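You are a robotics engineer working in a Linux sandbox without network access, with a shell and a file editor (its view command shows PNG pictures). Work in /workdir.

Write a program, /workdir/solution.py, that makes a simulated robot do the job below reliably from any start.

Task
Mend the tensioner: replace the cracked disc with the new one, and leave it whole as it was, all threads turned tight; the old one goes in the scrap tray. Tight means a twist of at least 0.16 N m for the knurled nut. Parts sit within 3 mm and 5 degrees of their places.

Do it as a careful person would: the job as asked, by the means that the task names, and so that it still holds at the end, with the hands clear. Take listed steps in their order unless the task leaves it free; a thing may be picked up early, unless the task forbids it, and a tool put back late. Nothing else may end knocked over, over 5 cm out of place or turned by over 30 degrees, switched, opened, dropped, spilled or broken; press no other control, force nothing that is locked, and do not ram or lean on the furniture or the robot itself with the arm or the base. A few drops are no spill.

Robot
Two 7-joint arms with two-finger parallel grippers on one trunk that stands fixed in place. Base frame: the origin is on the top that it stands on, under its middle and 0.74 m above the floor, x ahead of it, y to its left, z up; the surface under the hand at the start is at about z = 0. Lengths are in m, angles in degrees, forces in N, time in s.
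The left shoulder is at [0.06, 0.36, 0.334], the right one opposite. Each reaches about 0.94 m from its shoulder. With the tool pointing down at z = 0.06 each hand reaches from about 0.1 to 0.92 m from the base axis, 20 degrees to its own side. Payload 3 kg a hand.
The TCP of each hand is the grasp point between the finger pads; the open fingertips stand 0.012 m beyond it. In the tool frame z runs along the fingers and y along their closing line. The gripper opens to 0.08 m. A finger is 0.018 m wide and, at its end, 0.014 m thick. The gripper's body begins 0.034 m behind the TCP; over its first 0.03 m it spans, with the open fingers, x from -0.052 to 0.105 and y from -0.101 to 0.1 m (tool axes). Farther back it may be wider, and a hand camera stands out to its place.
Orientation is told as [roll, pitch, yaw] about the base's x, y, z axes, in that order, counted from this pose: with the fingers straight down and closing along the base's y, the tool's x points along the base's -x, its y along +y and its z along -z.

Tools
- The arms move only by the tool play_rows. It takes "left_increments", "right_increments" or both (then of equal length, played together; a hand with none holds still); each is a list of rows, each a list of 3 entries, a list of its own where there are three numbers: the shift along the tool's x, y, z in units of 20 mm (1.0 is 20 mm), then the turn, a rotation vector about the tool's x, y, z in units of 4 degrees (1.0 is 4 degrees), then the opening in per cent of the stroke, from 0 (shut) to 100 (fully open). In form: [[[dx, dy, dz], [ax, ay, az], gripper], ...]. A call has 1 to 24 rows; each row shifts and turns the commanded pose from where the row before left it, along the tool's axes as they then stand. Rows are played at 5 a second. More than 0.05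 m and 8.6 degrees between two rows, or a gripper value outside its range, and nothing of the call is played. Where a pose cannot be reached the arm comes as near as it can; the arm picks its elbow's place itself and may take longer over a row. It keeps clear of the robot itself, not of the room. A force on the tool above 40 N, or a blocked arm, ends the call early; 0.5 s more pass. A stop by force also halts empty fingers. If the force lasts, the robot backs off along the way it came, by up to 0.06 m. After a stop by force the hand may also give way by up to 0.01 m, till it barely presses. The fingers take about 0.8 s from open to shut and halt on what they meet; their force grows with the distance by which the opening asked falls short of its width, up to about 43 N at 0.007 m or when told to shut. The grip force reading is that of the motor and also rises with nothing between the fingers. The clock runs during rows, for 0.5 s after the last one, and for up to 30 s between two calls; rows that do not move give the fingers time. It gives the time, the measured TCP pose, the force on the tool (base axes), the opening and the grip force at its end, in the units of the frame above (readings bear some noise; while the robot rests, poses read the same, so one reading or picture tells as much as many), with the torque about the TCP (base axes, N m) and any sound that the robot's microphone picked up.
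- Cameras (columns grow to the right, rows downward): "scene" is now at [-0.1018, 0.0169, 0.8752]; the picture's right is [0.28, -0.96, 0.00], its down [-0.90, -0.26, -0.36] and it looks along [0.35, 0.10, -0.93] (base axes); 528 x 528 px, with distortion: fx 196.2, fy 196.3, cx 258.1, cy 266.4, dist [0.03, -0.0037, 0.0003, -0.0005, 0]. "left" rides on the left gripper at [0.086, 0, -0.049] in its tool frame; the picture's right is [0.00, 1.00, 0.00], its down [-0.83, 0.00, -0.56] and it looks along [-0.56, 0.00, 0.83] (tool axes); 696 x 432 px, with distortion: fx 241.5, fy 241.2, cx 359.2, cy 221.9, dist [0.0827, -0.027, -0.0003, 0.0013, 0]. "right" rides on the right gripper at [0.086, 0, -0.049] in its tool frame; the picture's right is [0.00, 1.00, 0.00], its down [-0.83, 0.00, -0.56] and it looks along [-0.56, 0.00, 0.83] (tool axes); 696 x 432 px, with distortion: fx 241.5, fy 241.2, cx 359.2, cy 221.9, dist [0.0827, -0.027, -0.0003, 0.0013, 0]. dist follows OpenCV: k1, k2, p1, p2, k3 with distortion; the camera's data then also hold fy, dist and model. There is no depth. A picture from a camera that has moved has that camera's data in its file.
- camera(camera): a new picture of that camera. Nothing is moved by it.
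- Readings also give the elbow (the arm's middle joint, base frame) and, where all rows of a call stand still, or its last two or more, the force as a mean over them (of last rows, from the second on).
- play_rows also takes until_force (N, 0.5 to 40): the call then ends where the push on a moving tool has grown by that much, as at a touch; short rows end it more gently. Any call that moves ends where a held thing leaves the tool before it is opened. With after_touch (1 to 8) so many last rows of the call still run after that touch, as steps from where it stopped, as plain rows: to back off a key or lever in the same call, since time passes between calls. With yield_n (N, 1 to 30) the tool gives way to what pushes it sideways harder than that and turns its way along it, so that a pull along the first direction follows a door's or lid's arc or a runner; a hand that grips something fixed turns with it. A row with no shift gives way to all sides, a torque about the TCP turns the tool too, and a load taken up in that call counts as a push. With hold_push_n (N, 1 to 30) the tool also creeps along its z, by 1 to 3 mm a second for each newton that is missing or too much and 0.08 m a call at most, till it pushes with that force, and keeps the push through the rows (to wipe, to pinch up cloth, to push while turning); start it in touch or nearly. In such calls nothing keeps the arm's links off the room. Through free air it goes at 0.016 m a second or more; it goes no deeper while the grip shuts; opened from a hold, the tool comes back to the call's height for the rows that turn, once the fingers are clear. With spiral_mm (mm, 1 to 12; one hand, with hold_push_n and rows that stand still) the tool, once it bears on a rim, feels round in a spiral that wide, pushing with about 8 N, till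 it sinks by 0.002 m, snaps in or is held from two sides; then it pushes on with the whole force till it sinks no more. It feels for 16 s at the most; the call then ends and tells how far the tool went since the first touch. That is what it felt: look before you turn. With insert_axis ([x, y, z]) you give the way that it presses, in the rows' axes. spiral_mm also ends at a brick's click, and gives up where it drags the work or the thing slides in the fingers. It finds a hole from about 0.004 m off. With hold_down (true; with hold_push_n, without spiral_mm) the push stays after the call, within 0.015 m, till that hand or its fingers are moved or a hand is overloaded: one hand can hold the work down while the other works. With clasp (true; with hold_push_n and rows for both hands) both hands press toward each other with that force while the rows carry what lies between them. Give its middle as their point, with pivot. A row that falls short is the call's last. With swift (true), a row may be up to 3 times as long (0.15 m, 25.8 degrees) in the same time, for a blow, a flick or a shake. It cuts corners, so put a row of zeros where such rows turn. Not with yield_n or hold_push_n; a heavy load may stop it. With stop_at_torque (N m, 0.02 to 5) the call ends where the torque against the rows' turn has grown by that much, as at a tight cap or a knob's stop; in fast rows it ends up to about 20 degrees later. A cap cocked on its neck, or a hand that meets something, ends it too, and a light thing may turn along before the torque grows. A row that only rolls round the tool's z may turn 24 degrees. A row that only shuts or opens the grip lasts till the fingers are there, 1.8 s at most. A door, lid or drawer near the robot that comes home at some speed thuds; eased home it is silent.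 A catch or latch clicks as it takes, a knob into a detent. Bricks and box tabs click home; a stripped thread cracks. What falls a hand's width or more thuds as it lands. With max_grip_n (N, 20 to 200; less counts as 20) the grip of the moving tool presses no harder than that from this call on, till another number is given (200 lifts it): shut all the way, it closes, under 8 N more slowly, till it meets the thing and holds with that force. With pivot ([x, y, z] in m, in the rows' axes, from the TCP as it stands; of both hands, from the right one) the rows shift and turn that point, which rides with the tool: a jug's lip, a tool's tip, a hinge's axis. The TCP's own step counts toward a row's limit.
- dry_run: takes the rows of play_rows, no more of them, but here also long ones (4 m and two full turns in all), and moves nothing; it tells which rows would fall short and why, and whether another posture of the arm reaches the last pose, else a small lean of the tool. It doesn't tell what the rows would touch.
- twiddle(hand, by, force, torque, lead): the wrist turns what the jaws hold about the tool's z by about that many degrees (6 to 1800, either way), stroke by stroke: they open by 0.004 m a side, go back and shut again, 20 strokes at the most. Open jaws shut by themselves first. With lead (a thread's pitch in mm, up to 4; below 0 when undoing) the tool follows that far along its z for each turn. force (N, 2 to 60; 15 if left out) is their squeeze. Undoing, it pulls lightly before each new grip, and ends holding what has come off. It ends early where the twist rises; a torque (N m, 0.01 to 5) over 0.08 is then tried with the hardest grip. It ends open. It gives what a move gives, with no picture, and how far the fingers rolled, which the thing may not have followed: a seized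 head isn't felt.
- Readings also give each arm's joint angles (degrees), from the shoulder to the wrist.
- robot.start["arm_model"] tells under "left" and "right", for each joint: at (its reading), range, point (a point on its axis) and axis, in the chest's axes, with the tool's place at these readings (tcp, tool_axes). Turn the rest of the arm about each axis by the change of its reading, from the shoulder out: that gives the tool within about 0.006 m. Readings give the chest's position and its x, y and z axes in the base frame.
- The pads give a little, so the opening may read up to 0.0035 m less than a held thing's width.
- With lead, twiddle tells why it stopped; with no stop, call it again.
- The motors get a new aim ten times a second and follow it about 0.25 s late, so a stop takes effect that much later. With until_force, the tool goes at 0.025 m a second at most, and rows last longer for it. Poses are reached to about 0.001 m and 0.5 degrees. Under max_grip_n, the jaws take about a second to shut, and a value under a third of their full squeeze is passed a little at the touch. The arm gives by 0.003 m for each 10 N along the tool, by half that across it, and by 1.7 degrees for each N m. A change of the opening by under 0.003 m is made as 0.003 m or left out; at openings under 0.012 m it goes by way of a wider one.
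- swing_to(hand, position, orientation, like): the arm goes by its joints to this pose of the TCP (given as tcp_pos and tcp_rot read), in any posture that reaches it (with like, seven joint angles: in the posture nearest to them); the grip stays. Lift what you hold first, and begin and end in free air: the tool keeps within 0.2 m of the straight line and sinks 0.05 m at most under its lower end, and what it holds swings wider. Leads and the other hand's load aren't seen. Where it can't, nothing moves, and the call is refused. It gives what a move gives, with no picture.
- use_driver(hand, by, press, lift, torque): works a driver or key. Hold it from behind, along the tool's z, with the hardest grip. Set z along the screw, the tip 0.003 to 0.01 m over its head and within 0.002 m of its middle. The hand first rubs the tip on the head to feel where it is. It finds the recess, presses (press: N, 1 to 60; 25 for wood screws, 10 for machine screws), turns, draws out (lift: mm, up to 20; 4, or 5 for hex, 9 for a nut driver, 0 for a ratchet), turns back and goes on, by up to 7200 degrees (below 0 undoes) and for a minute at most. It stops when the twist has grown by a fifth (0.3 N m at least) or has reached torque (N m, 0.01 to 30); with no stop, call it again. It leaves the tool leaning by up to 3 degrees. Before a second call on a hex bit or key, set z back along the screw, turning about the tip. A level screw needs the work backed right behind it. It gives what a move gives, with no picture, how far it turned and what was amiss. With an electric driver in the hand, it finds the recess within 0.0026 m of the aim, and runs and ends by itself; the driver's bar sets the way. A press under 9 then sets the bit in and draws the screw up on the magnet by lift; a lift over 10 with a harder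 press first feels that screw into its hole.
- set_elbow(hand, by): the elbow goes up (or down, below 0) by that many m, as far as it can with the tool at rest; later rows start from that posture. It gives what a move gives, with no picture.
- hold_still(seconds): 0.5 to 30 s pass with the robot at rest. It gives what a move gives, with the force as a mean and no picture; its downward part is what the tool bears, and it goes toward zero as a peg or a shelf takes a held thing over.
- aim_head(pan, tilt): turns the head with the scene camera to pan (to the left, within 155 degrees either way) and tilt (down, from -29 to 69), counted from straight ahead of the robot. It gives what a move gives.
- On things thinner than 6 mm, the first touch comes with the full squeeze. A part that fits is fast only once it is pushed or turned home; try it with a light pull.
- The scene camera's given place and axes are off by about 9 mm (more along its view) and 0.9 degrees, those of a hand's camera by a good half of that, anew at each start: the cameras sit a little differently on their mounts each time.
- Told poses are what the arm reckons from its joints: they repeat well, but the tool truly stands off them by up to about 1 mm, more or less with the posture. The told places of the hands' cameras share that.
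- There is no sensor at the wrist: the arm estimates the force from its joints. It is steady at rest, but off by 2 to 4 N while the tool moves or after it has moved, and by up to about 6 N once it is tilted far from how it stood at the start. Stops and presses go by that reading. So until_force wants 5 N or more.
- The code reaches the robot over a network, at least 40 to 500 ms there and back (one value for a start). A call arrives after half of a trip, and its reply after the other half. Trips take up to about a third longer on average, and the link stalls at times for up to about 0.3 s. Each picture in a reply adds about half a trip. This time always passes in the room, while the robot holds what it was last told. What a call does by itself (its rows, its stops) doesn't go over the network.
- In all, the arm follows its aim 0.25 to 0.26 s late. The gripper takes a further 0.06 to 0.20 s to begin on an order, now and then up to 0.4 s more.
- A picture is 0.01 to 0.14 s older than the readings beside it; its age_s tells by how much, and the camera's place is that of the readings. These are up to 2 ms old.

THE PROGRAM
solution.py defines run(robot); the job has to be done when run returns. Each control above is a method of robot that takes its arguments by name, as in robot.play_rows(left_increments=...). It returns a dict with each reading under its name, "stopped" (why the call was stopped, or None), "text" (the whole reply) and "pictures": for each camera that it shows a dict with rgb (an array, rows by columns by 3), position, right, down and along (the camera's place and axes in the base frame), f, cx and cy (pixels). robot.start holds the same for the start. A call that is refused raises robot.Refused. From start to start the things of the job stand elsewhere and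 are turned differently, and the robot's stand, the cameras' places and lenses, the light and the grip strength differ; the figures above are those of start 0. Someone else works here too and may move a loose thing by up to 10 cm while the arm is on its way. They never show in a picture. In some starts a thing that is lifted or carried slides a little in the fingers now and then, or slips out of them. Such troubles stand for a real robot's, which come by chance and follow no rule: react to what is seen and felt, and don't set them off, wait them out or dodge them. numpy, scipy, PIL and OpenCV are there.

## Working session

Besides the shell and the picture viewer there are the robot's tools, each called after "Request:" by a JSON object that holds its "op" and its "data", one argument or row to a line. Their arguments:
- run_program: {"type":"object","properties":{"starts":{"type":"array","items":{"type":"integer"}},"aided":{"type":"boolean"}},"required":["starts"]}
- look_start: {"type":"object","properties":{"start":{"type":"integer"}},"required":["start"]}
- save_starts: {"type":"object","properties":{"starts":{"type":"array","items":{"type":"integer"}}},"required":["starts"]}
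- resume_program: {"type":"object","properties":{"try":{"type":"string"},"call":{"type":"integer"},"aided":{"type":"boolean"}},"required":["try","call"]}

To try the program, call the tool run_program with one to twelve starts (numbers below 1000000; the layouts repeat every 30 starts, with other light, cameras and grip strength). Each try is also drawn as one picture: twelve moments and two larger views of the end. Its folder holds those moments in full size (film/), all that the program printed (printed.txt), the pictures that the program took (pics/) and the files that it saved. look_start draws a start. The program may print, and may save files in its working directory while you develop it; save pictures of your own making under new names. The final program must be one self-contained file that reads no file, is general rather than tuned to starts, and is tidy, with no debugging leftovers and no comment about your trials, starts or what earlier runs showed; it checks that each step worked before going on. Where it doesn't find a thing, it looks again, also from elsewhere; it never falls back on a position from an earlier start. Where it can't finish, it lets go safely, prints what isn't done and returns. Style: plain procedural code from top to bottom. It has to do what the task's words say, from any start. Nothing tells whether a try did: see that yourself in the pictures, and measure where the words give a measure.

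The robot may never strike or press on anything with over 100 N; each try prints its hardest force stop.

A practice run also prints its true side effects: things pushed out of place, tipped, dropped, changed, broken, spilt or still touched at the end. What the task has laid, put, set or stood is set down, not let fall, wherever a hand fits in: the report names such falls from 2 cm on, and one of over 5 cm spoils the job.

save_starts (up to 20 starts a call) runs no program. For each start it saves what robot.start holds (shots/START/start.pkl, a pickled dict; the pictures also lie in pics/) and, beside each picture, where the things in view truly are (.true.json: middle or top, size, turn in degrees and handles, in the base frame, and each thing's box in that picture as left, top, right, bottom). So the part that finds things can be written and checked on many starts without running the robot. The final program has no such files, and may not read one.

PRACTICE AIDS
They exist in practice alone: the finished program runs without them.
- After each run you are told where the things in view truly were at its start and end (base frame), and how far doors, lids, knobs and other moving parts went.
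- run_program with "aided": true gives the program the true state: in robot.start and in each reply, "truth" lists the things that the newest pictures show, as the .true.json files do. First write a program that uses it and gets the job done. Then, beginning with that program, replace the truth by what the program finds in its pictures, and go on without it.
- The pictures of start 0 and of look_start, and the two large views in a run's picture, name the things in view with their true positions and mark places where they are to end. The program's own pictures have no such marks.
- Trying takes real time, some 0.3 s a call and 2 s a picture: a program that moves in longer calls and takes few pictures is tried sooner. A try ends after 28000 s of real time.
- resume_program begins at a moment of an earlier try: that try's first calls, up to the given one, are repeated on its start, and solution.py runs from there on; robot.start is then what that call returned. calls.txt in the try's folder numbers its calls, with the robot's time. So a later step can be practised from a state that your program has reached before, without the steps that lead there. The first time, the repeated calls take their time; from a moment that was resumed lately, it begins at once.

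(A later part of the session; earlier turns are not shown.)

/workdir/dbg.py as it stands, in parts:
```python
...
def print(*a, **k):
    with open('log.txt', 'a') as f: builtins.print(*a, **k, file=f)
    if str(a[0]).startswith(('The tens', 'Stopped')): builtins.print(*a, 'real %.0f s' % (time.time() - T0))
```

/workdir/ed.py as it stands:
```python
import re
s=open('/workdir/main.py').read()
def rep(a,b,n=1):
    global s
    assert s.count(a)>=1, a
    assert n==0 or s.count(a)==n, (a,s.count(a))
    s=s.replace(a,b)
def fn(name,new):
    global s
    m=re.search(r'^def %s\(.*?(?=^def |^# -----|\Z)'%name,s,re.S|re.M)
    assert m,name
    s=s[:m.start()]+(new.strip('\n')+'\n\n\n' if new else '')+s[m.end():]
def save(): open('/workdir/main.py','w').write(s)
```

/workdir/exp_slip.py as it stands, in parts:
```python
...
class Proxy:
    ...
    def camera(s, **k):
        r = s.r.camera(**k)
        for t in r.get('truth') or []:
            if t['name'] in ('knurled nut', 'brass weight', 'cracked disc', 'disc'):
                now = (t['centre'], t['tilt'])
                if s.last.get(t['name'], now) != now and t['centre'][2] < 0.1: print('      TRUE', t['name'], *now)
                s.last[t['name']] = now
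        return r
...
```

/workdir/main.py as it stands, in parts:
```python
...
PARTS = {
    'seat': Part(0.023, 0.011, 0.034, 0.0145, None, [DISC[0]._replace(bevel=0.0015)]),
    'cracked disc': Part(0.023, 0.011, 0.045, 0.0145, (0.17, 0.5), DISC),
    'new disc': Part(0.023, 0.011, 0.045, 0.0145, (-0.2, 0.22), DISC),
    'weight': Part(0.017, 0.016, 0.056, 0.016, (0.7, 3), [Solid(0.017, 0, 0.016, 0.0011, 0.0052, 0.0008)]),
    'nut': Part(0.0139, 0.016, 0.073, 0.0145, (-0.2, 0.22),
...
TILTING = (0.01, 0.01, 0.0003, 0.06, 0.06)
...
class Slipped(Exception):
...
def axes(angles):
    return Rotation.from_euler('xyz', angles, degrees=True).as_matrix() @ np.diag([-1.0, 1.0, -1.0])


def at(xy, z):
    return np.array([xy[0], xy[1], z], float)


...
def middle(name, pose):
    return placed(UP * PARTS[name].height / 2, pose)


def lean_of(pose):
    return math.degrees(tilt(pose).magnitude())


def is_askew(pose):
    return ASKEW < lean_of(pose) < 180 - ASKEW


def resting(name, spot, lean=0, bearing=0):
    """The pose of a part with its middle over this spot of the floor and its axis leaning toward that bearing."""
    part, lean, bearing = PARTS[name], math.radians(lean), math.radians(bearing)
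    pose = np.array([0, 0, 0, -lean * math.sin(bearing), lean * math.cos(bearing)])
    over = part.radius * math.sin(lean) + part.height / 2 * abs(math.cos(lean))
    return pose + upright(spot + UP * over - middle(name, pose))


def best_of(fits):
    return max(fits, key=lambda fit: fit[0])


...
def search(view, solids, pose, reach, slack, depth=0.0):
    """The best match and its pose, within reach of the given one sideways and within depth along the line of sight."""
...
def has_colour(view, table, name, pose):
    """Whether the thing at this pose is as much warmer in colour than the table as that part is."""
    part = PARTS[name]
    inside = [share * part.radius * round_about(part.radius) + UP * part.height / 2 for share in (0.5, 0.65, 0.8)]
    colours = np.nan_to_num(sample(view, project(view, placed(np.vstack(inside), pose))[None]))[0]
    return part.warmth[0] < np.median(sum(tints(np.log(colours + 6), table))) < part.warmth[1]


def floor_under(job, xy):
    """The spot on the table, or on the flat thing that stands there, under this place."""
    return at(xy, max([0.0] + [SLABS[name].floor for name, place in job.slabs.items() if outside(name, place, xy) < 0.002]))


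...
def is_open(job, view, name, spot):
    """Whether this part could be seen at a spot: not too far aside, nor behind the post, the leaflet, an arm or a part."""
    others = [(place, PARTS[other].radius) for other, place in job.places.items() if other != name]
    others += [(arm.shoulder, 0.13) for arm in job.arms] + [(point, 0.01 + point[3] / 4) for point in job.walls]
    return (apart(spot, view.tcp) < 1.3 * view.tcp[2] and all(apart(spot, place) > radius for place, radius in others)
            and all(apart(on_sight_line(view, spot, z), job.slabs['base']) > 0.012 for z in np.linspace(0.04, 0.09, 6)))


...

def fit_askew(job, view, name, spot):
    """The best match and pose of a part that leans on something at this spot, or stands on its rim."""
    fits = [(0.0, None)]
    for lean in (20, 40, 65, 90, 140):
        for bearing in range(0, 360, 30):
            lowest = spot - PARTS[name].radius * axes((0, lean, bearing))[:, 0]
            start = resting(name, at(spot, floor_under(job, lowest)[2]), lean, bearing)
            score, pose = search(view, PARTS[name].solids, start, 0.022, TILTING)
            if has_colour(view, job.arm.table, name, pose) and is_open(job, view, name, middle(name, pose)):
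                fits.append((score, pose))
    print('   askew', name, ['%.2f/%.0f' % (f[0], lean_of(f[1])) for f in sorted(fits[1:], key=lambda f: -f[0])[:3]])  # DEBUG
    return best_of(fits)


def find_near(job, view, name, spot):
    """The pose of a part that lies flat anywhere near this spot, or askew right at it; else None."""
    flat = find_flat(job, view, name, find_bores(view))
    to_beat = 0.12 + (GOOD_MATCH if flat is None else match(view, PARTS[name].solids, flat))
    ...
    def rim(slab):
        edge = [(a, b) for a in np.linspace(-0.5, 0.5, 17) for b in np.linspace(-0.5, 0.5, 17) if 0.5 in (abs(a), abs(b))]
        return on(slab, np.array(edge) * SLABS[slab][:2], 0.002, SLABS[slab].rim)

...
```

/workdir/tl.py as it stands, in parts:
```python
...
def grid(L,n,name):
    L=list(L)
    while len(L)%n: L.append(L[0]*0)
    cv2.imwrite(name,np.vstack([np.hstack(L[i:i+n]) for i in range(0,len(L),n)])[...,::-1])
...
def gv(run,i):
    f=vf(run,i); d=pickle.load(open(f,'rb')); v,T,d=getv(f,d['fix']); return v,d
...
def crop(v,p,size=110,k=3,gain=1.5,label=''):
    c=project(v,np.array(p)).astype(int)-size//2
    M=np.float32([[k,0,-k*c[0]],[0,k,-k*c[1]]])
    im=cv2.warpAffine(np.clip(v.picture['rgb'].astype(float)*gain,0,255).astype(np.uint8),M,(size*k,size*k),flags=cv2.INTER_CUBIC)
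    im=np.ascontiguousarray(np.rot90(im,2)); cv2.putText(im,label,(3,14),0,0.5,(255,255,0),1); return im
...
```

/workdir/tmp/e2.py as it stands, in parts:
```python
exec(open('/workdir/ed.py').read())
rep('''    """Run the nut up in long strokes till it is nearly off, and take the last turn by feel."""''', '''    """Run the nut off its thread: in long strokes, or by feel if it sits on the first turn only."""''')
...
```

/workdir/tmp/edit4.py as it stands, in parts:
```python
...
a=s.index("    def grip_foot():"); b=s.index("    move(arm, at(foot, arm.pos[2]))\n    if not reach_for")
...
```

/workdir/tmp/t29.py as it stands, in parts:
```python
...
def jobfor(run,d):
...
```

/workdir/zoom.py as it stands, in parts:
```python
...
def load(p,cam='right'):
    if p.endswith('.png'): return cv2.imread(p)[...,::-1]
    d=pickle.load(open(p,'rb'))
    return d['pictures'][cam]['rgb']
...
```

```bash
cd /workdir && grep -n "twiddled" runs/024_start6/log.txt | cut -c1-700; grep -n twiddle runs/024_start6/calls.txt; echo; grep -h "twiddled t" runs/0{16,17,18,19,20,24}_*/{log,printed}.txt 2>/dev/null | sed -E 's/\/[0-9]+ \[/ [/' | cut -c1-260; ls runs/024_start6/film
```

```text
379:l twiddled t1252/2642 [209.3, 87.0, 84.7] [0.5, 0.2, 37.2] w 0.0298 1.4 F [-3.4, 1.4, 3.4] ['stops so far: 1, the hardest at 64 N', 'stopped: the force on the tool passed its limit at 64 N (the readings are from after the stop)', 'fingers rolled: 433.0', 'strokes: 7']
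394:l twiddled t1293/2709 [210.9, 89.0, 87.0] [0.0, 0.1, -82.1] w 0.0429 0.1 F [-0.4, -1.0, -0.4] ['stops so far: 1, the hardest at 64 N', 'fingers rolled: 22.0', 'strokes: 2', 'stopped: the twist at the wrist rose to the torque asked for']
717:717 1252.0 s twiddle
742:742 1292.8 s twiddle

r twiddled t454 [300.4, 111.0, 88.1] [0.0, 0.3, 121.7] w 0.0419 0.0 F [-0.4, -1.0, -0.6] ['fingers rolled: 159.0', 'strokes: 4', 'stopped: the twist at the wrist rose to the torque asked for']
r twiddled t720 [114.4, 104.4, 87.9] [0.1, 0.1, 98.9] w 0.043 0.1 F [-0.3, -0.1, -1.1] ['fingers rolled: 213.0', 'strokes: 4', 'stopped: the twist at the wrist rose to the torque asked for']
r twiddled t518 [310.1, 21.7, 87.6] [0.0, -0.2, 87.2] w 0.0428 0.1 F [-0.9, -0.2, -0.1] ['fingers rolled: 196.0', 'strokes: 4', 'stopped: the twist at the wrist rose to the torque asked for']
l twiddled t456 [281.6, -73.7, 88.2] [0.0, 0.1, 171.2] w 0.0429 0.1 F [0.0, 1.9, -1.2] ['fingers rolled: 161.0', 'strokes: 3', 'stopped: the twist at the wrist rose to the torque asked for']
l twiddled t522 [171.3, -103.7, 87.3] [0.0, 0.0, 173.4] w 0.0428 0.0 F [-1.1, 0.4, -0.2] ['fingers rolled: 141.0', 'strokes: 3', 'stopped: the twist at the wrist rose to the torque asked for']
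r twiddled t442 [211.9, 63.8, 87.9] [0.2, 0.1, 119.4] w 0.0421 0.1 F [-0.3, 1.7, 2.0] ['fingers rolled: 176.0', 'strokes: 4', 'stopped: the twist at the wrist rose to the torque asked for']
r twiddled t463 [336.2, 68.9, 87.0] [0.0, 0.1, 40.1] w 0.0429 0.1 F [0.5, -1.8, 0.4] ['fingers rolled: 253.0', 'strokes: 4', 'stopped: the twist at the wrist rose to the torque asked for']
l twiddled t533 [132.4, -61.6, 86.8] [-0.1, 0.0, 151.0] w 0.0417 0.1 F [-0.6, 1.2, 1.3] ['fingers rolled: 154.0', 'strokes: 3', 'stopped: the twist at the wrist rose to the torque asked for']
r twiddled t560 [115.4, 104.4, 87.5] [0.0, -0.4, 154.1] w 0.043 0.0 F [0.2, 1.5, -2.1] ['fingers rolled: 167.0', 'strokes: 3', 'stopped: the twist at the wrist rose to the torque asked for']
l twiddled t803 [309.5, 22.2, 86.1] [-0.1, 0.0, -63.8] w 0.0418 0.1 F [1.3, -0.4, -0.1] ['fingers rolled: 175.0', 'strokes: 4', 'stopped: the twist at the wrist rose to the torque asked for']
l twiddled t686 [281.3, -74.4, 87.8] [0.1, 0.0, -174.0] w 0.0419 0.0 F [0.0, 0.3, -0.4] ['fingers rolled: 135.0', 'strokes: 3', 'stopped: the twist at the wrist rose to the torque asked for']
l twiddled t775 [309.5, 22.9, 87.1] [0.0, 0.0, -74.8] w 0.0418 0.1 F [1.0, -2.0, -0.4] ['fingers rolled: 175.0', 'strokes: 4', 'stopped: the twist at the wrist rose to the torque asked for']
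r twiddled t664 [281.5, -74.4, 87.8] [0.2, -0.2, 113.3] w 0.043 0.0 F [0.1, -0.1, 1.3] ['fingers rolled: 180.0', 'strokes: 4', 'stopped: the twist at the wrist rose to the torque asked for']
l twiddled t1252 [209.3, 87.0, 84.7] [0.5, 0.2, 37.2] w 0.0298 1.4 F [-3.4, 1.4, 3.4] ['stops so far: 1, the hardest at 64 N', 'stopped: the force on the tool passed its limit at 64 N (the readings are from after the stop)', 'fingers rolled: 433.0', 'strokes: 
l twiddled t1293 [210.9, 89.0, 87.0] [0.0, 0.1, -82.1] w 0.0429 0.1 F [-0.4, -1.0, -0.4] ['stops so far: 1, the hardest at 64 N', 'fingers rolled: 22.0', 'strokes: 2', 'stopped: the twist at the wrist rose to the torque asked for']
r twiddled t553 [336.2, 68.4, 88.0] [0.0, 0.2, 101.9] w 0.0429 0.0 F [-1.1, -0.9, 1.4] ['fingers rolled: 169.0', 'strokes: 4', 'stopped: the twist at the wrist rose to the torque asked for']
r twiddled t799 [299.9, -17.1, 87.3] [0.0, 0.0, 95.5] w 0.043 0.0 F [-1.0, -0.1, 0.3] ['fingers rolled: 179.0', 'strokes: 4', 'stopped: the twist at the wrist rose to the torque asked for']
00_0s.png
01_46s.png
02_82s.png
03_141s.png
04_203s.png
05_313s.png
06_439s.png
07_635s.png
08_742s.png
09_921s.png
10_1075s.png
11_1327s.png
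```

View /workdir/runs/024_start6/film.png

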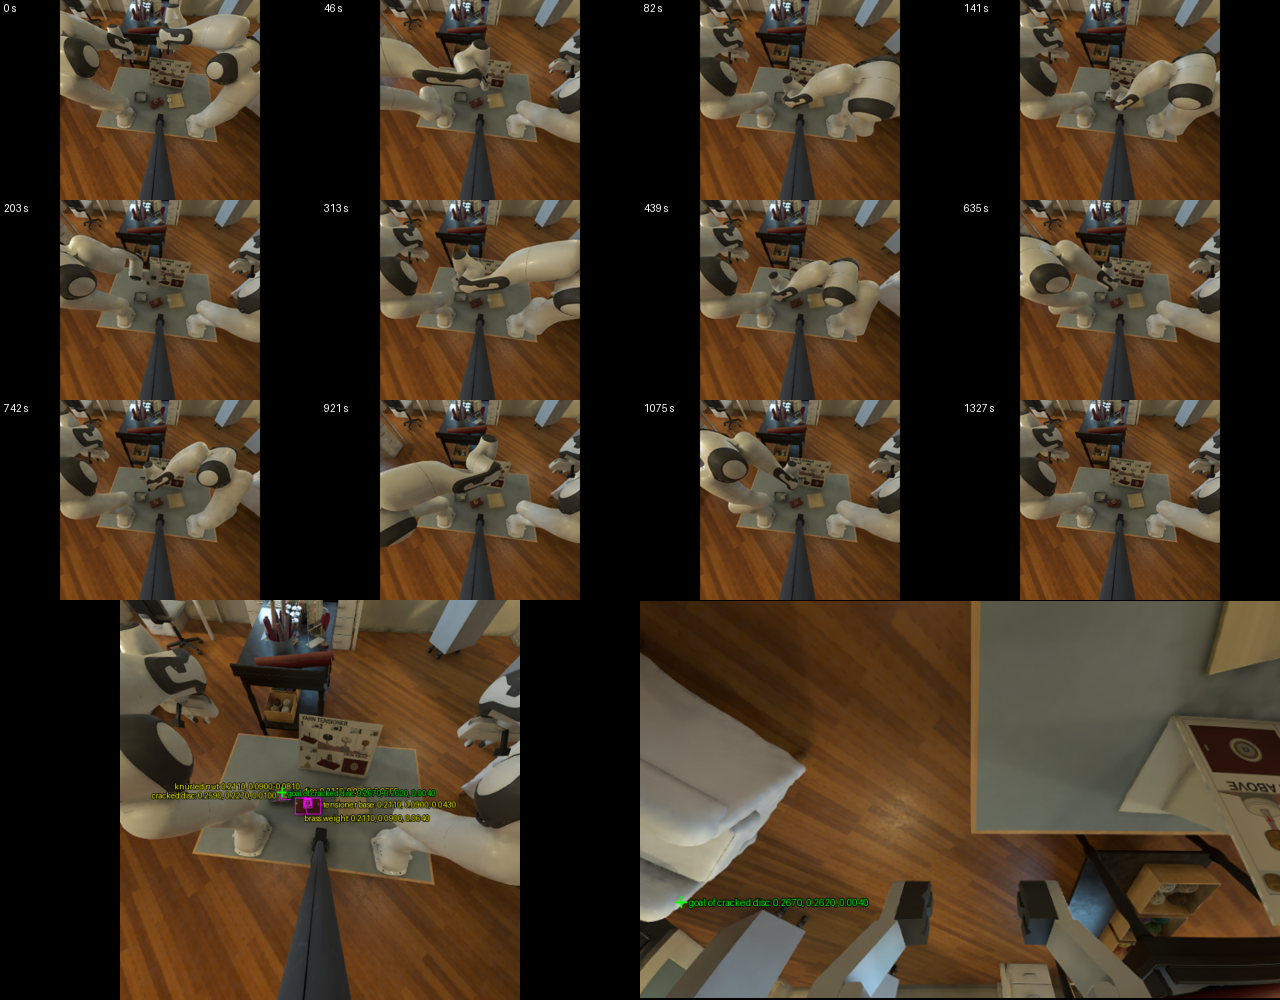

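```bash
cd /workdir && sed -n 705,720p runs/024_start6/calls.txt; grep -rl "stop_at_torque" --include=*.py . ; grep -rh "stop_at_torque" --include=*.py . | head; cat > solution.py <<'EOF'
import numpy as np
def show(robot, r, tag):
    T = {t['name']: t for t in robot.camera(camera='left')['truth']}
    print(tag, r['clock'], r['left_tcp_pos'], r['left_tcp_rot'], r['left_width'], r['left_grasp_force'], r['left_force'], r['left_torque'], r['left_joint angles'],
          [l for l in r['text'].split('\n') if l and not l.startswith(('left_', 'right_', 'left j', 'right j', 'chest', 'head', 'clock'))],
          [(T[n]['centre'], T[n]['yaw']) for n in ('tensioner base', 'knurled nut') if n in T])
def run(robot):
    show(robot, robot.start, 'start')
    show(robot, robot.twiddle(hand='left', by=480, force=15, torque=0.22, lead=1.25), 'tw')
EOF
```

```text
705 1176.7 s play_rows
706 1177.9 s hold_still
707 1178.2 s camera
708 1180.2 s play_rows
709 1182.9 s play_rows
710 1183.8 s play_rows
711 1184.7 s play_rows
712 1185.9 s play_rows
713 1186.8 s play_rows
714 1187.0 s dry_run
715 1187.2 s dry_run
716 1189.0 s play_rows
717 1252.0 s twiddle
718 1253.1 s play_rows
719 1254.2 s play_rows
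720 1254.4 s dry_run
./runs/011_start0/solution.py
    go(at(b, z), [0, 0, -60], turn=12, swift=True, stop_at_torque=0.12); log('turned')
```

Request:
{"op": "resume_program", "data": {
  "try": "024_start6",
  "call": 716,
  "aided": true
}}

```text
start 6: the program ran to its end; ended at 1196 s after 3 calls; force stops 1, the hardest at 40 N; side effects: tensioner nut is still touched; picture: runs/025_start6/film.png
truly, at the start (base frame, m): tensioner base middle [0.212, 0.063, 0.043], turned -57.0 degrees; disc middle [0.262, -0.082, 0.014], turned -80.0 degrees; brass weight middle [0.212, 0.063, 0.064], turned -57.0 degrees; knurled nut middle [0.212, 0.063, 0.081], turned -57.0 degrees; cracked disc middle [0.212, 0.063, 0.05], turned -57.0 degrees; scrap tin top [0.266, 0.258, 0.004], turned -85.0 degrees; tensioner leaflet middle [0.539, -0.031, 0.133], turned -94.0 degrees; scrap tray middle [0.266, 0.258, 0.013], turned -85.0 degrees
truly, at the end (base frame, m): tensioner base middle [0.207, 0.072, 0.043], turned -68.0 degrees; seat plate middle [0.206, 0.072, 0.039], turned -68.0 degrees; disc middle [0.206, 0.072, 0.05], turned -87.0 degrees; brass weight middle [0.206, 0.072, 0.064], turned -68.0 degrees; knurled nut middle [0.207, 0.072, 0.081], turned -145.0 degrees; cracked disc middle [0.259, 0.227, 0.01], turned -84.0 degrees; scrap tray middle [0.267, 0.262, 0.013], turned -86.0 degrees; tensioner parts board middle [0.271, -0.154, 0.008], turned -76.0 degrees; tensioner leaflet middle [0.539, -0.031, 0.133], turned -94.0 degrees
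start 1189.0 [0.2106, 0.0633, 0.0875] [0.0, 0.0, -60.0] 0.0397 0.1 [-1.4, -1.5, -0.4] [0.25, 0.09, 0.02] [-15.2, -2.5, 81.4, 167.6, 11.0, 13.1, -4.5] [] [([0.212, 0.064, 0.043], -58.0), ([0.212, 0.064, 0.082], -55.0)]
tw 1195.7 [0.2065, 0.0715, 0.0862] [0.0, 0.0, -159.7] 0.0268 19.7 [-3.3, 0.6, 2.3] [0.4, 0.01, 0.12] [5.1, -2.5, 61.0, 169.2, 10.1, 12.2, -103.5] ['stops so far: 1, the hardest at 40 N', 'stopped: the force on the tool passed its limit at 40 N (the readings are from after the stop); the commanded pose is now the measured one', 'fingers rolled: 88.0', 'strokes: 2'] [([0.207, 0.072, 0.043], -68.0), ([0.207, 0.072, 0.081], -145.0)]
```

```bash
cd /workdir && cat > tmp/t40.py <<'EOF'
import glob, pickle, json, numpy as np
rows=[]
for f in sorted(glob.glob('runs/0[12]*/v*_view.pkl')):
    if f<'runs/016': continue
    try: d=pickle.load(open(f,'rb'))
    except Exception as e: continue
    r=d.get('reading')
    if not r: continue
    h=d['hand']; p=np.array(r[h+'_tcp_pos']); j=r[h+'_joint angles']
    if p[2]>0.15: continue
    rows.append((np.hypot(p[0]-0.06,p[1]-(0.36 if h=='left' else -0.36)),p[2],*j,f))
rows.sort()
A=np.array([r[:-1] for r in rows])
for lo in np.arange(0.26,0.6,0.02):
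    m=(A[:,0]>=lo)&(A[:,0]<lo+0.02)
    if m.any(): print('%.2f n=%d j2 %.0f..%.0f |j3| med %.0f max %.0f  j4 %.0f..%.0f j6 %.0f..%.0f'%(lo,m.sum(),A[m,3].min(),A[m,3].max(),np.median(abs(A[m,4])),abs(A[m,4]).max(),A[m,5].min(),A[m,5].max(),A[m,7].min(),A[m,7].max()))
for r in rows:
    if abs(r[3])<12 and abs(r[4])>45: print(np.round(r[:-1],2),r[-1])
out=[]
for s in range(30):
    fs=glob.glob(f'shots/{s}/**/*.true.json',recursive=True)
    T={}
    for f in fs:
        t=json.load(open(f)); t=t if isinstance(t,list) else t.get('things',t)
        for x in t: T[x['name']]=x
    if 'tensioner base' in T:
        p=T['tensioner base']['centre']; dl,dr=[np.hypot(p[0]-0.06,p[1]-k) for k in (0.36,-0.36)]
        out.append((s,p[0],p[1],round(max(dl,dr),3),round(min(dl,dr),3)))
print(sorted(out,key=lambda o:o[3]))
EOF
python3 tmp/t40.py
```

```text
0.26 n=7 j2 -70..-42 |j3| med 84 max 85  j4 172..174 j6 44..71
0.28 n=9 j2 -82..-16 |j3| med 47 max 106  j4 167..174 j6 22..80
0.30 n=18 j2 -54..12 |j3| med 34 max 138  j4 163..173 j6 8..58
0.32 n=84 j2 -30..13 |j3| med 32 max 142  j4 153..170 j6 4..46
0.34 n=63 j2 -41..13 |j3| med 21 max 114  j4 153..167 j6 6..46
0.36 n=80 j2 -29..18 |j3| med 23 max 134  j4 153..164 j6 7..35
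0.38 n=46 j2 -45..21 |j3| med 15 max 135  j4 151..160 j6 11..44
0.40 n=92 j2 -32..21 |j3| med 27 max 140  j4 146..156 j6 11..40
0.42 n=121 j2 -26..25 |j3| med 23 max 134  j4 146..154 j6 13..35
0.44 n=175 j2 -77..22 |j3| med 16 max 121  j4 140..150 j6 15..79
0.46 n=103 j2 -33..36 |j3| med 31 max 145  j4 138..145 j6 18..44
0.48 n=76 j2 -31..39 |j3| med 17 max 137  j4 133..141 j6 20..49
0.50 n=75 j2 -36..52 |j3| med 20 max 135  j4 129..137 j6 21..55
0.52 n=96 j2 -42..39 |j3| med 11 max 130  j4 106..133 j6 22..74
0.54 n=32 j2 19..31 |j3| med 22 max 40  j4 124..129 j6 24..38
0.56 n=27 j2 -40..31 |j3| med 9 max 132  j4 112..125 j6 28..58
0.58 n=19 j2 21..53 |j3| med 21 max 68  j4 114..121 j6 28..58
[ 3.200e-01  8.000e-02 -3.680e+01 -9.400e+00  1.094e+02  1.664e+02
  4.000e+01  1.380e+01  1.360e+01] runs/020_start3/v22_view.pkl
[ 3.300e-01  8.000e-02 -5.260e+01 -2.800e+00  1.320e+02  1.685e+02
  1.210e+01  9.700e+00  6.740e+01] runs/024_start8/v24_view.pkl
[3.30e-01 8.00e-02 1.26e+01 9.10e+00 5.30e+01 1.59e+02 3.72e+01 3.42e+01
 3.15e+01] runs/024_start8/v21_view.pkl
[ 3.400e-01  8.000e-02 -2.590e+01  5.800e+00  5.890e+01  1.655e+02
 -2.390e+01  1.250e+01  2.680e+01] runs/020_start3/v27_view.pkl
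[ 3.400e-01  1.300e-01  3.640e+01 -1.170e+01  4.570e+01  1.664e+02
  2.130e+01  2.330e+01  6.160e+01] runs/020_start7/v20_view.pkl
[ 3.600e-01  1.300e-01  4.700e+00 -1.130e+01  6.490e+01  1.624e+02
  2.500e+01  2.470e+01 -4.370e+01] runs/024_start3/v16_view.pkl
[ 3.700e-01  1.300e-01 -2.360e+01 -7.500e+00  5.680e+01  1.615e+02
  1.560e+01  2.360e+01  1.850e+01] runs/024_start6/v55_view.pkl
[ 3.800e-01  1.200e-01 -2.730e+01 -6.800e+00  6.740e+01  1.599e+02
  1.560e+01  2.320e+01  2.560e+01] runs/024_start6/v51_view.pkl
[ 3.800e-01  1.200e-01 -2.770e+01 -6.600e+00  6.750e+01  1.598e+02
  1.520e+01  2.320e+01  2.570e+01] runs/024_start6/v53_view.pkl
[ 3.800e-01  1.300e-01 -6.000e-01 -8.700e+00  7.370e+01  1.593e+02
  2.070e+01  2.450e+01  3.370e+01] runs/024_start8/v36_view.pkl
[ 3.900e-01  1.200e-01 -1.970e+01 -1.170e+01  8.780e+01  1.568e+02
  2.750e+01  2.650e+01  3.100e+00] runs/020_start3/v17_view.pkl
[ 4.000e-01  1.200e-01 -7.600e+00 -9.000e-01  7.760e+01  1.566e+02
  1.900e+00  2.360e+01  6.820e+01] runs/018_start32/v32_view.pkl
[ 4.000e-01  1.200e-01 -1.900e+00 -5.000e-01  7.160e+01  1.564e+02
  1.100e+00  2.390e+01  6.860e+01] runs/018_start32/v30_view.pkl
[ 4.000e-01  1.200e-01  1.370e+01 -1.000e-01  4.530e+01  1.564e+02
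 -1.000e-01  2.360e+01  5.880e+01] runs/018_start31/v13_view.pkl
[ 4.000e-01  1.200e-01  1.639e+02  1.300e+00 -8.420e+01  1.561e+02
  3.000e+00  2.380e+01  7.700e+01] runs/019_start6/v15_view.pkl
[ 4.000e-01  1.200e-01  1.546e+02  4.000e-01 -7.530e+01  1.561e+02
  1.200e+00  2.380e+01  1.800e+01] runs/019_start6/v16_view.pkl
[ 4.000e-01  1.200e-01  1.151e+02  7.000e-01 -4.830e+01  1.556e+02
  6.000e-01  2.400e+01 -8.390e+01] runs/020_start9/v41_view.pkl
[ 4.100e-01  1.300e-01 -3.130e+01 -2.200e+00  1.065e+02  1.552e+02
  5.100e+00  2.440e+01  7.060e+01] runs/024_start0/v22_view.pkl
[ 4.100e-01  1.300e-01  2.180e+01  9.000e-01  5.060e+01  1.553e+02
 -1.700e+00  2.420e+01  3.900e+00] runs/024_start0/v31_view.pkl
[ 4.100e-01  1.300e-01 -2.210e+01  2.000e+00  5.990e+01  1.548e+02
 -4.100e+00  2.430e+01  4.170e+01] runs/024_start6/v79_view.pkl
[ 4.100e-01  1.200e-01  2.370e+01  1.800e+00  4.790e+01  1.545e+02
 -3.100e+00  2.450e+01  7.450e+01] runs/024_start7/v42_view.pkl
[ 4.100e-01  1.300e-01  2.550e+01  1.600e+00  4.620e+01  1.545e+02
 -2.700e+00  2.460e+01  7.410e+01] runs/024_start7/v40_view.pkl
[ 4.100e-01  1.200e-01 -2.090e+01  2.400e+00  5.840e+01  1.545e+02
 -4.600e+00  2.420e+01  4.150e+01] runs/024_start6/v65_view.pkl
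[ 4.100e-01  1.200e-01  9.200e+00  2.400e+00  4.630e+01  1.540e+02
 -4.300e+00  2.440e+01 -1.144e+02] runs/018_start31/v12_view.pkl
[ 4.200e-01  1.200e-01 -4.780e+01 -9.500e+00  1.065e+02  1.525e+02
  2.150e+01  2.620e+01  3.950e+01] runs/024_start8/v54_view.pkl
[ 4.200e-01  1.300e-01 -4.670e+01 -1.010e+01  1.056e+02  1.522e+02
  2.150e+01  2.700e+01  3.970e+01] runs/024_start8/v55_view.pkl
[ 4.200e-01  1.300e-01 -4.670e+01 -1.010e+01  1.056e+02  1.522e+02
  2.150e+01  2.700e+01  3.970e+01] runs/024_start8/v56_view.pkl
[ 4.200e-01  1.200e-01 -4.710e+01 -1.050e+01  1.061e+02  1.522e+02
  2.290e+01  2.670e+01 -5.690e+01] runs/024_start8/v58_view.pkl
[ 4.200e-01  1.200e-01  6.900e+00  3.500e+00  4.700e+01  1.529e+02
 -6.100e+00  2.490e+01 -1.166e+02] runs/024_start8/v12_view.pkl
[ 4.200e-01  1.200e-01  5.200e+00  3.700e+00  4.860e+01  1.529e+02
 -6.900e+00  2.490e+01 -1.158e+02] runs/020_start8/v12_view.pkl
[ 4.200e-01  1.200e-01 -7.720e+01 -3.700e+00  1.319e+02  1.528e+02
  6.800e+00  2.490e+01 -1.113e+02] runs/020_start2/v59_view.pkl
[ 4.200e-01  1.200e-01 -7.970e+01 -3.700e+00  1.343e+02  1.527e+02
  6.400e+00  2.480e+01 -1.112e+02] runs/024_start2/v54_view.pkl
[ 4.200e-01  1.200e-01  3.420e+01  4.600e+00  4.740e+01  1.519e+02
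 -7.800e+00  2.520e+01  8.850e+01] runs/024_start8/v18_view.pkl
[ 4.300e-01  1.200e-01  2.860e+01  5.400e+00  4.990e+01  1.513e+02
 -1.050e+01  2.580e+01 -2.930e+01] runs/023_start9/v12_view.pkl
[ 4.300e-01  1.200e-01  2.850e+01  5.600e+00  5.000e+01  1.511e+02
 -1.020e+01  2.560e+01 -1.214e+02] runs/018_start39/v36_view.pkl
[ 4.300e-01  1.200e-01  1.325e+02  5.900e+00 -4.990e+01  1.510e+02
  1.030e+01  2.560e+01  1.135e+02] runs/018_start39/v04_view.pkl
[ 4.400e-01  1.200e-01  1.265e+02  9.100e+00 -5.390e+01  1.486e+02
  1.710e+01  2.710e+01  1.179e+02] runs/018_start36/v09_view.pkl
[ 4.400e-01  1.200e-01  4.600e+00  7.800e+00  4.740e+01  1.488e+02
 -1.340e+01  2.620e+01 -1.630e+01] runs/024_start7/v30_view.pkl
[ 4.500e-01  1.200e-01  4.000e+00  9.400e+00  4.830e+01  1.473e+02
 -1.590e+01  2.700e+01 -2.420e+01] runs/024_start7/v29_view.pkl
[ 4.500e-01  1.200e-01  1.223e+02  9.900e+00 -4.960e+01  1.471e+02
  1.640e+01  2.750e+01  1.184e+02] runs/024_start6/v09_view.pkl
[ 4.500e-01  1.300e-01  1.223e+02  1.000e+01 -4.960e+01  1.468e+02
  1.650e+01  2.760e+01  1.188e+02] runs/020_start6/v09_view.pkl
[ 4.500e-01  1.200e-01  1.222e+02  1.030e+01 -4.950e+01  1.466e+02
  1.690e+01  2.780e+01  1.185e+02] runs/019_start6/v04_view.pkl
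[(25, 0.225, -0.004, np.float64(0.4), np.float64(0.392)), (24, 0.263, 0.01, np.float64(0.422), np.float64(0.405)), (19, 0.273, 0.01, np.float64(0.427), np.float64(0.41)), (9, 0.132, -0.062, np.float64(0.428), np.float64(0.307)), (29, 0.288, 0.004, np.float64(0.43), np.float64(0.423)), (23, 0.286, -0.013, np.float64(0.436), np.float64(0.414)), (1, 0.289, -0.017, np.float64(0.441), np.float64(0.412)), (11, 0.264, -0.032, np.float64(0.442), np.float64(0.386)), (8, 0.3, -0.017, np.float64(0.447), np.float64(0.419)), (6, 0.212, 0.063, np.float64(0.449), np.float64(0.334)), (15, 0.326, 0.008, np.float64(0.454), np.float64(0.441)), (2, 0.309, 0.022, np.float64(0.456), np.float64(0.42)), (18, 0.276, 0.042, np.float64(0.456), np.float64(0.384)), (5, 0.114, 0.105, np.float64(0.468), np.float64(0.261)), (28, 0.208, -0.09, np.float64(0.474), np.float64(0.308)), (4, 0.172, -0.104, np.float64(0.477), np.float64(0.279)), (3, 0.282, -0.074, np.float64(0.487), np.float64(0.362)), (20, 0.323, -0.054, np.float64(0.49), np.float64(0.403)), (22, 0.348, -0.036, np.float64(0.49), np.float64(0.433)), (27, 0.282, -0.077, np.float64(0.49), np.float64(0.36)), (14, 0.199, 0.111, np.float64(0.491), np.float64(0.285)), (7, 0.336, 0.068, np.float64(0.509), np.float64(0.402)), (12, 0.377, 0.04, np.float64(0.51), np.float64(0.45)), (16, 0.406, 0.021, np.float64(0.515), np.float64(0.484)), (13, 0.235, 0.125, np.float64(0.516), np.float64(0.293)), (17, 0.397, 0.031, np.float64(0.516), np.float64(0.471)), (21, 0.329, -0.081, np.float64(0.517), np.float64(0.388)), (0, 0.3, 0.111, np.float64(0.529), np.float64(0.346)), (10, 0.422, -0.027, np.float64(0.53), np.float64(0.492)), (26, 0.316, 0.111, np.float64(0.536), np.float64(0.357))]
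```

```bash
cd /workdir && cat > tmp/t41.py <<'EOF'
__name__='x'
exec(open('/workdir/tmp/t29.py').read())
L=[]
for run,i,c in [('024_start0',k,(0.297,0.209,0.021)) for k in (27,28,35,36,38)]+[('024_start11',k,(0.225,-0.024,0.026)) for k in (13,15,19)]+[('024_start10',k,(0.36,-0.028,0.008)) for k in (14,15)]:
    v,d=gv(run,i); L.append(crop(v,c,size=130,k=2,label='%s %d'%(run[-2:],i)))
grid(L,5,'tmp/a.png')
EOF
python3 tmp/t41.py
```

```text
(no output)
```

View /workdir/tmp/a.png

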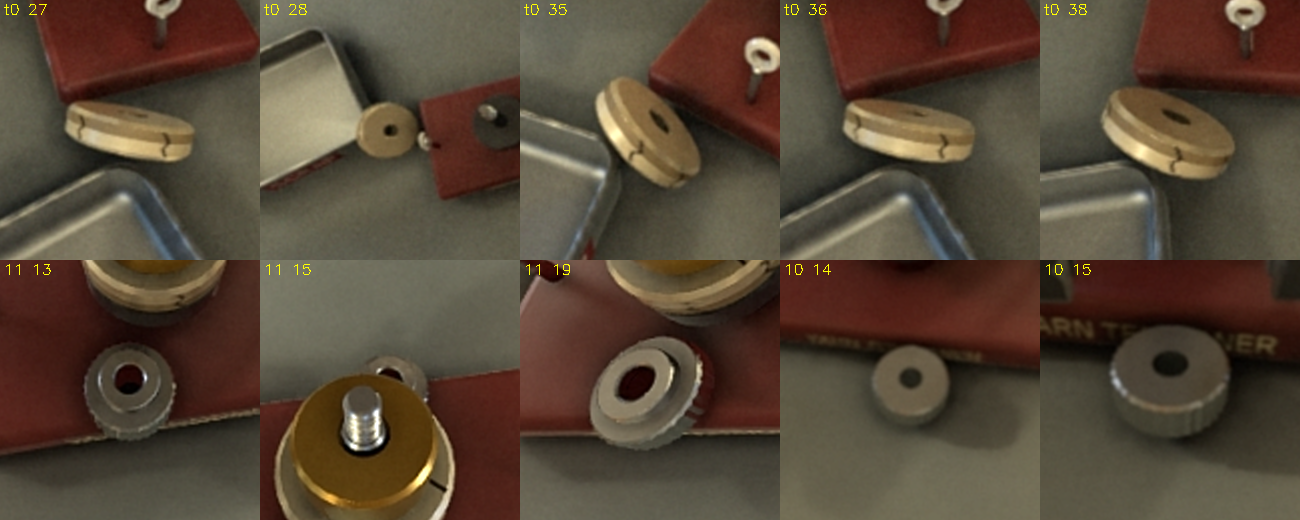

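```bash
cd /workdir && cat > tmp/e3.py <<'EOF'
exec(open('/workdir/ed.py').read())
fn('fit_askew', '''
def fit_askew(job, view, name, spot):
    """The best match and pose of a part that leans on something at this spot, or stands on its rim."""
    def fit(place, lean, bearing, reach):
        lowest = place - PARTS[name].radius * axes((0, lean, bearing))[:, 0]
        start = resting(name, at(place, floor_under(job, lowest)[2]), lean, bearing)
        score, pose = search(view, PARTS[name].solids, start, reach, TILTING)
        likely = has_colour(view, job.arm.table, name, pose) and is_open(job, view, name, middle(name, pose))
        return score * likely, pose

    fits = [fit(spot, lean, bearing, 0.022) for lean in (20, 40, 65, 90, 140) for bearing in range(0, 360, 30)]
    for _, pose in sorted(fits, key=lambda fit: -fit[0])[:4]:
        fits += [fit(middle(name, pose), abs(lean_of(pose) + more), bearing_of(pose) + aside, 0.006)
                 for more in (-14, 0, 14) for aside in (-14, 0, 14)]
    print('   askew', name, ['%.2f/%.0f' % (f[0], lean_of(f[1])) for f in sorted(fits, key=lambda f: -f[0])[:3]])  # DEBUG
    return best_of(fits)
''')
rep('''def is_askew(pose):''', '''def bearing_of(pose):
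    return math.degrees(math.atan2(-pose[3], pose[4]))


def is_askew(pose):''')
save()
EOF
python3 tmp/e3.py; cat > tmp/t42.py <<'EOF'
__name__='x'
exec(open('/workdir/tmp/t29.py').read())
run='024_start0'
for i in (27,29,35,36,38,40,47):
    v,d=gv(run,i); job=jobfor(run,d); t=time.time()
    sc,pose=fit_askew(job,v,'cracked disc',at(v.tcp,0))
    print('==',i,round(sc,2),np.round((middle('cracked disc',pose)-(0.297,0.209,0.021))*1000,1),round(lean_of(pose)),round(bearing_of(pose)),'%.1fs'%(time.time()-t))
EOF
python3 tmp/t42.py
```

```text
   askew cracked disc ['0.88/128', '0.88/129', '0.88/52']
== 27 0.88 [-0.7  0.5  0.3] 128 76 3.4s
   askew cracked disc ['0.78/81', '0.77/82', '0.60/92']
== 29 0.78 [-0.1  2.7  0.4] 81 -103 3.2s
   askew cracked disc ['0.99/51', '0.99/51', '0.99/51']
== 35 0.99 [ 0.6 -0.7 -2.3] 51 -105 3.3s
   askew cracked disc ['0.87/52', '0.87/52', '0.87/52']
== 36 0.87 [-0.2  0.1 -0.2] 52 -104 3.1s
   askew cracked disc ['1.00/128', '1.00/128', '0.99/52']
== 38 1.0 [-0.6  0.   0.1] 128 76 3.3s
   askew cracked disc ['0.92/128', '0.91/128', '0.91/52']
== 40 0.92 [-0.5  0.5  0.3] 128 76 3.2s
   askew cracked disc ['0.77/51', '0.76/128', '0.76/52']
== 47 0.77 [-0.5  1.   1.2] 51 -104 3.2s
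```

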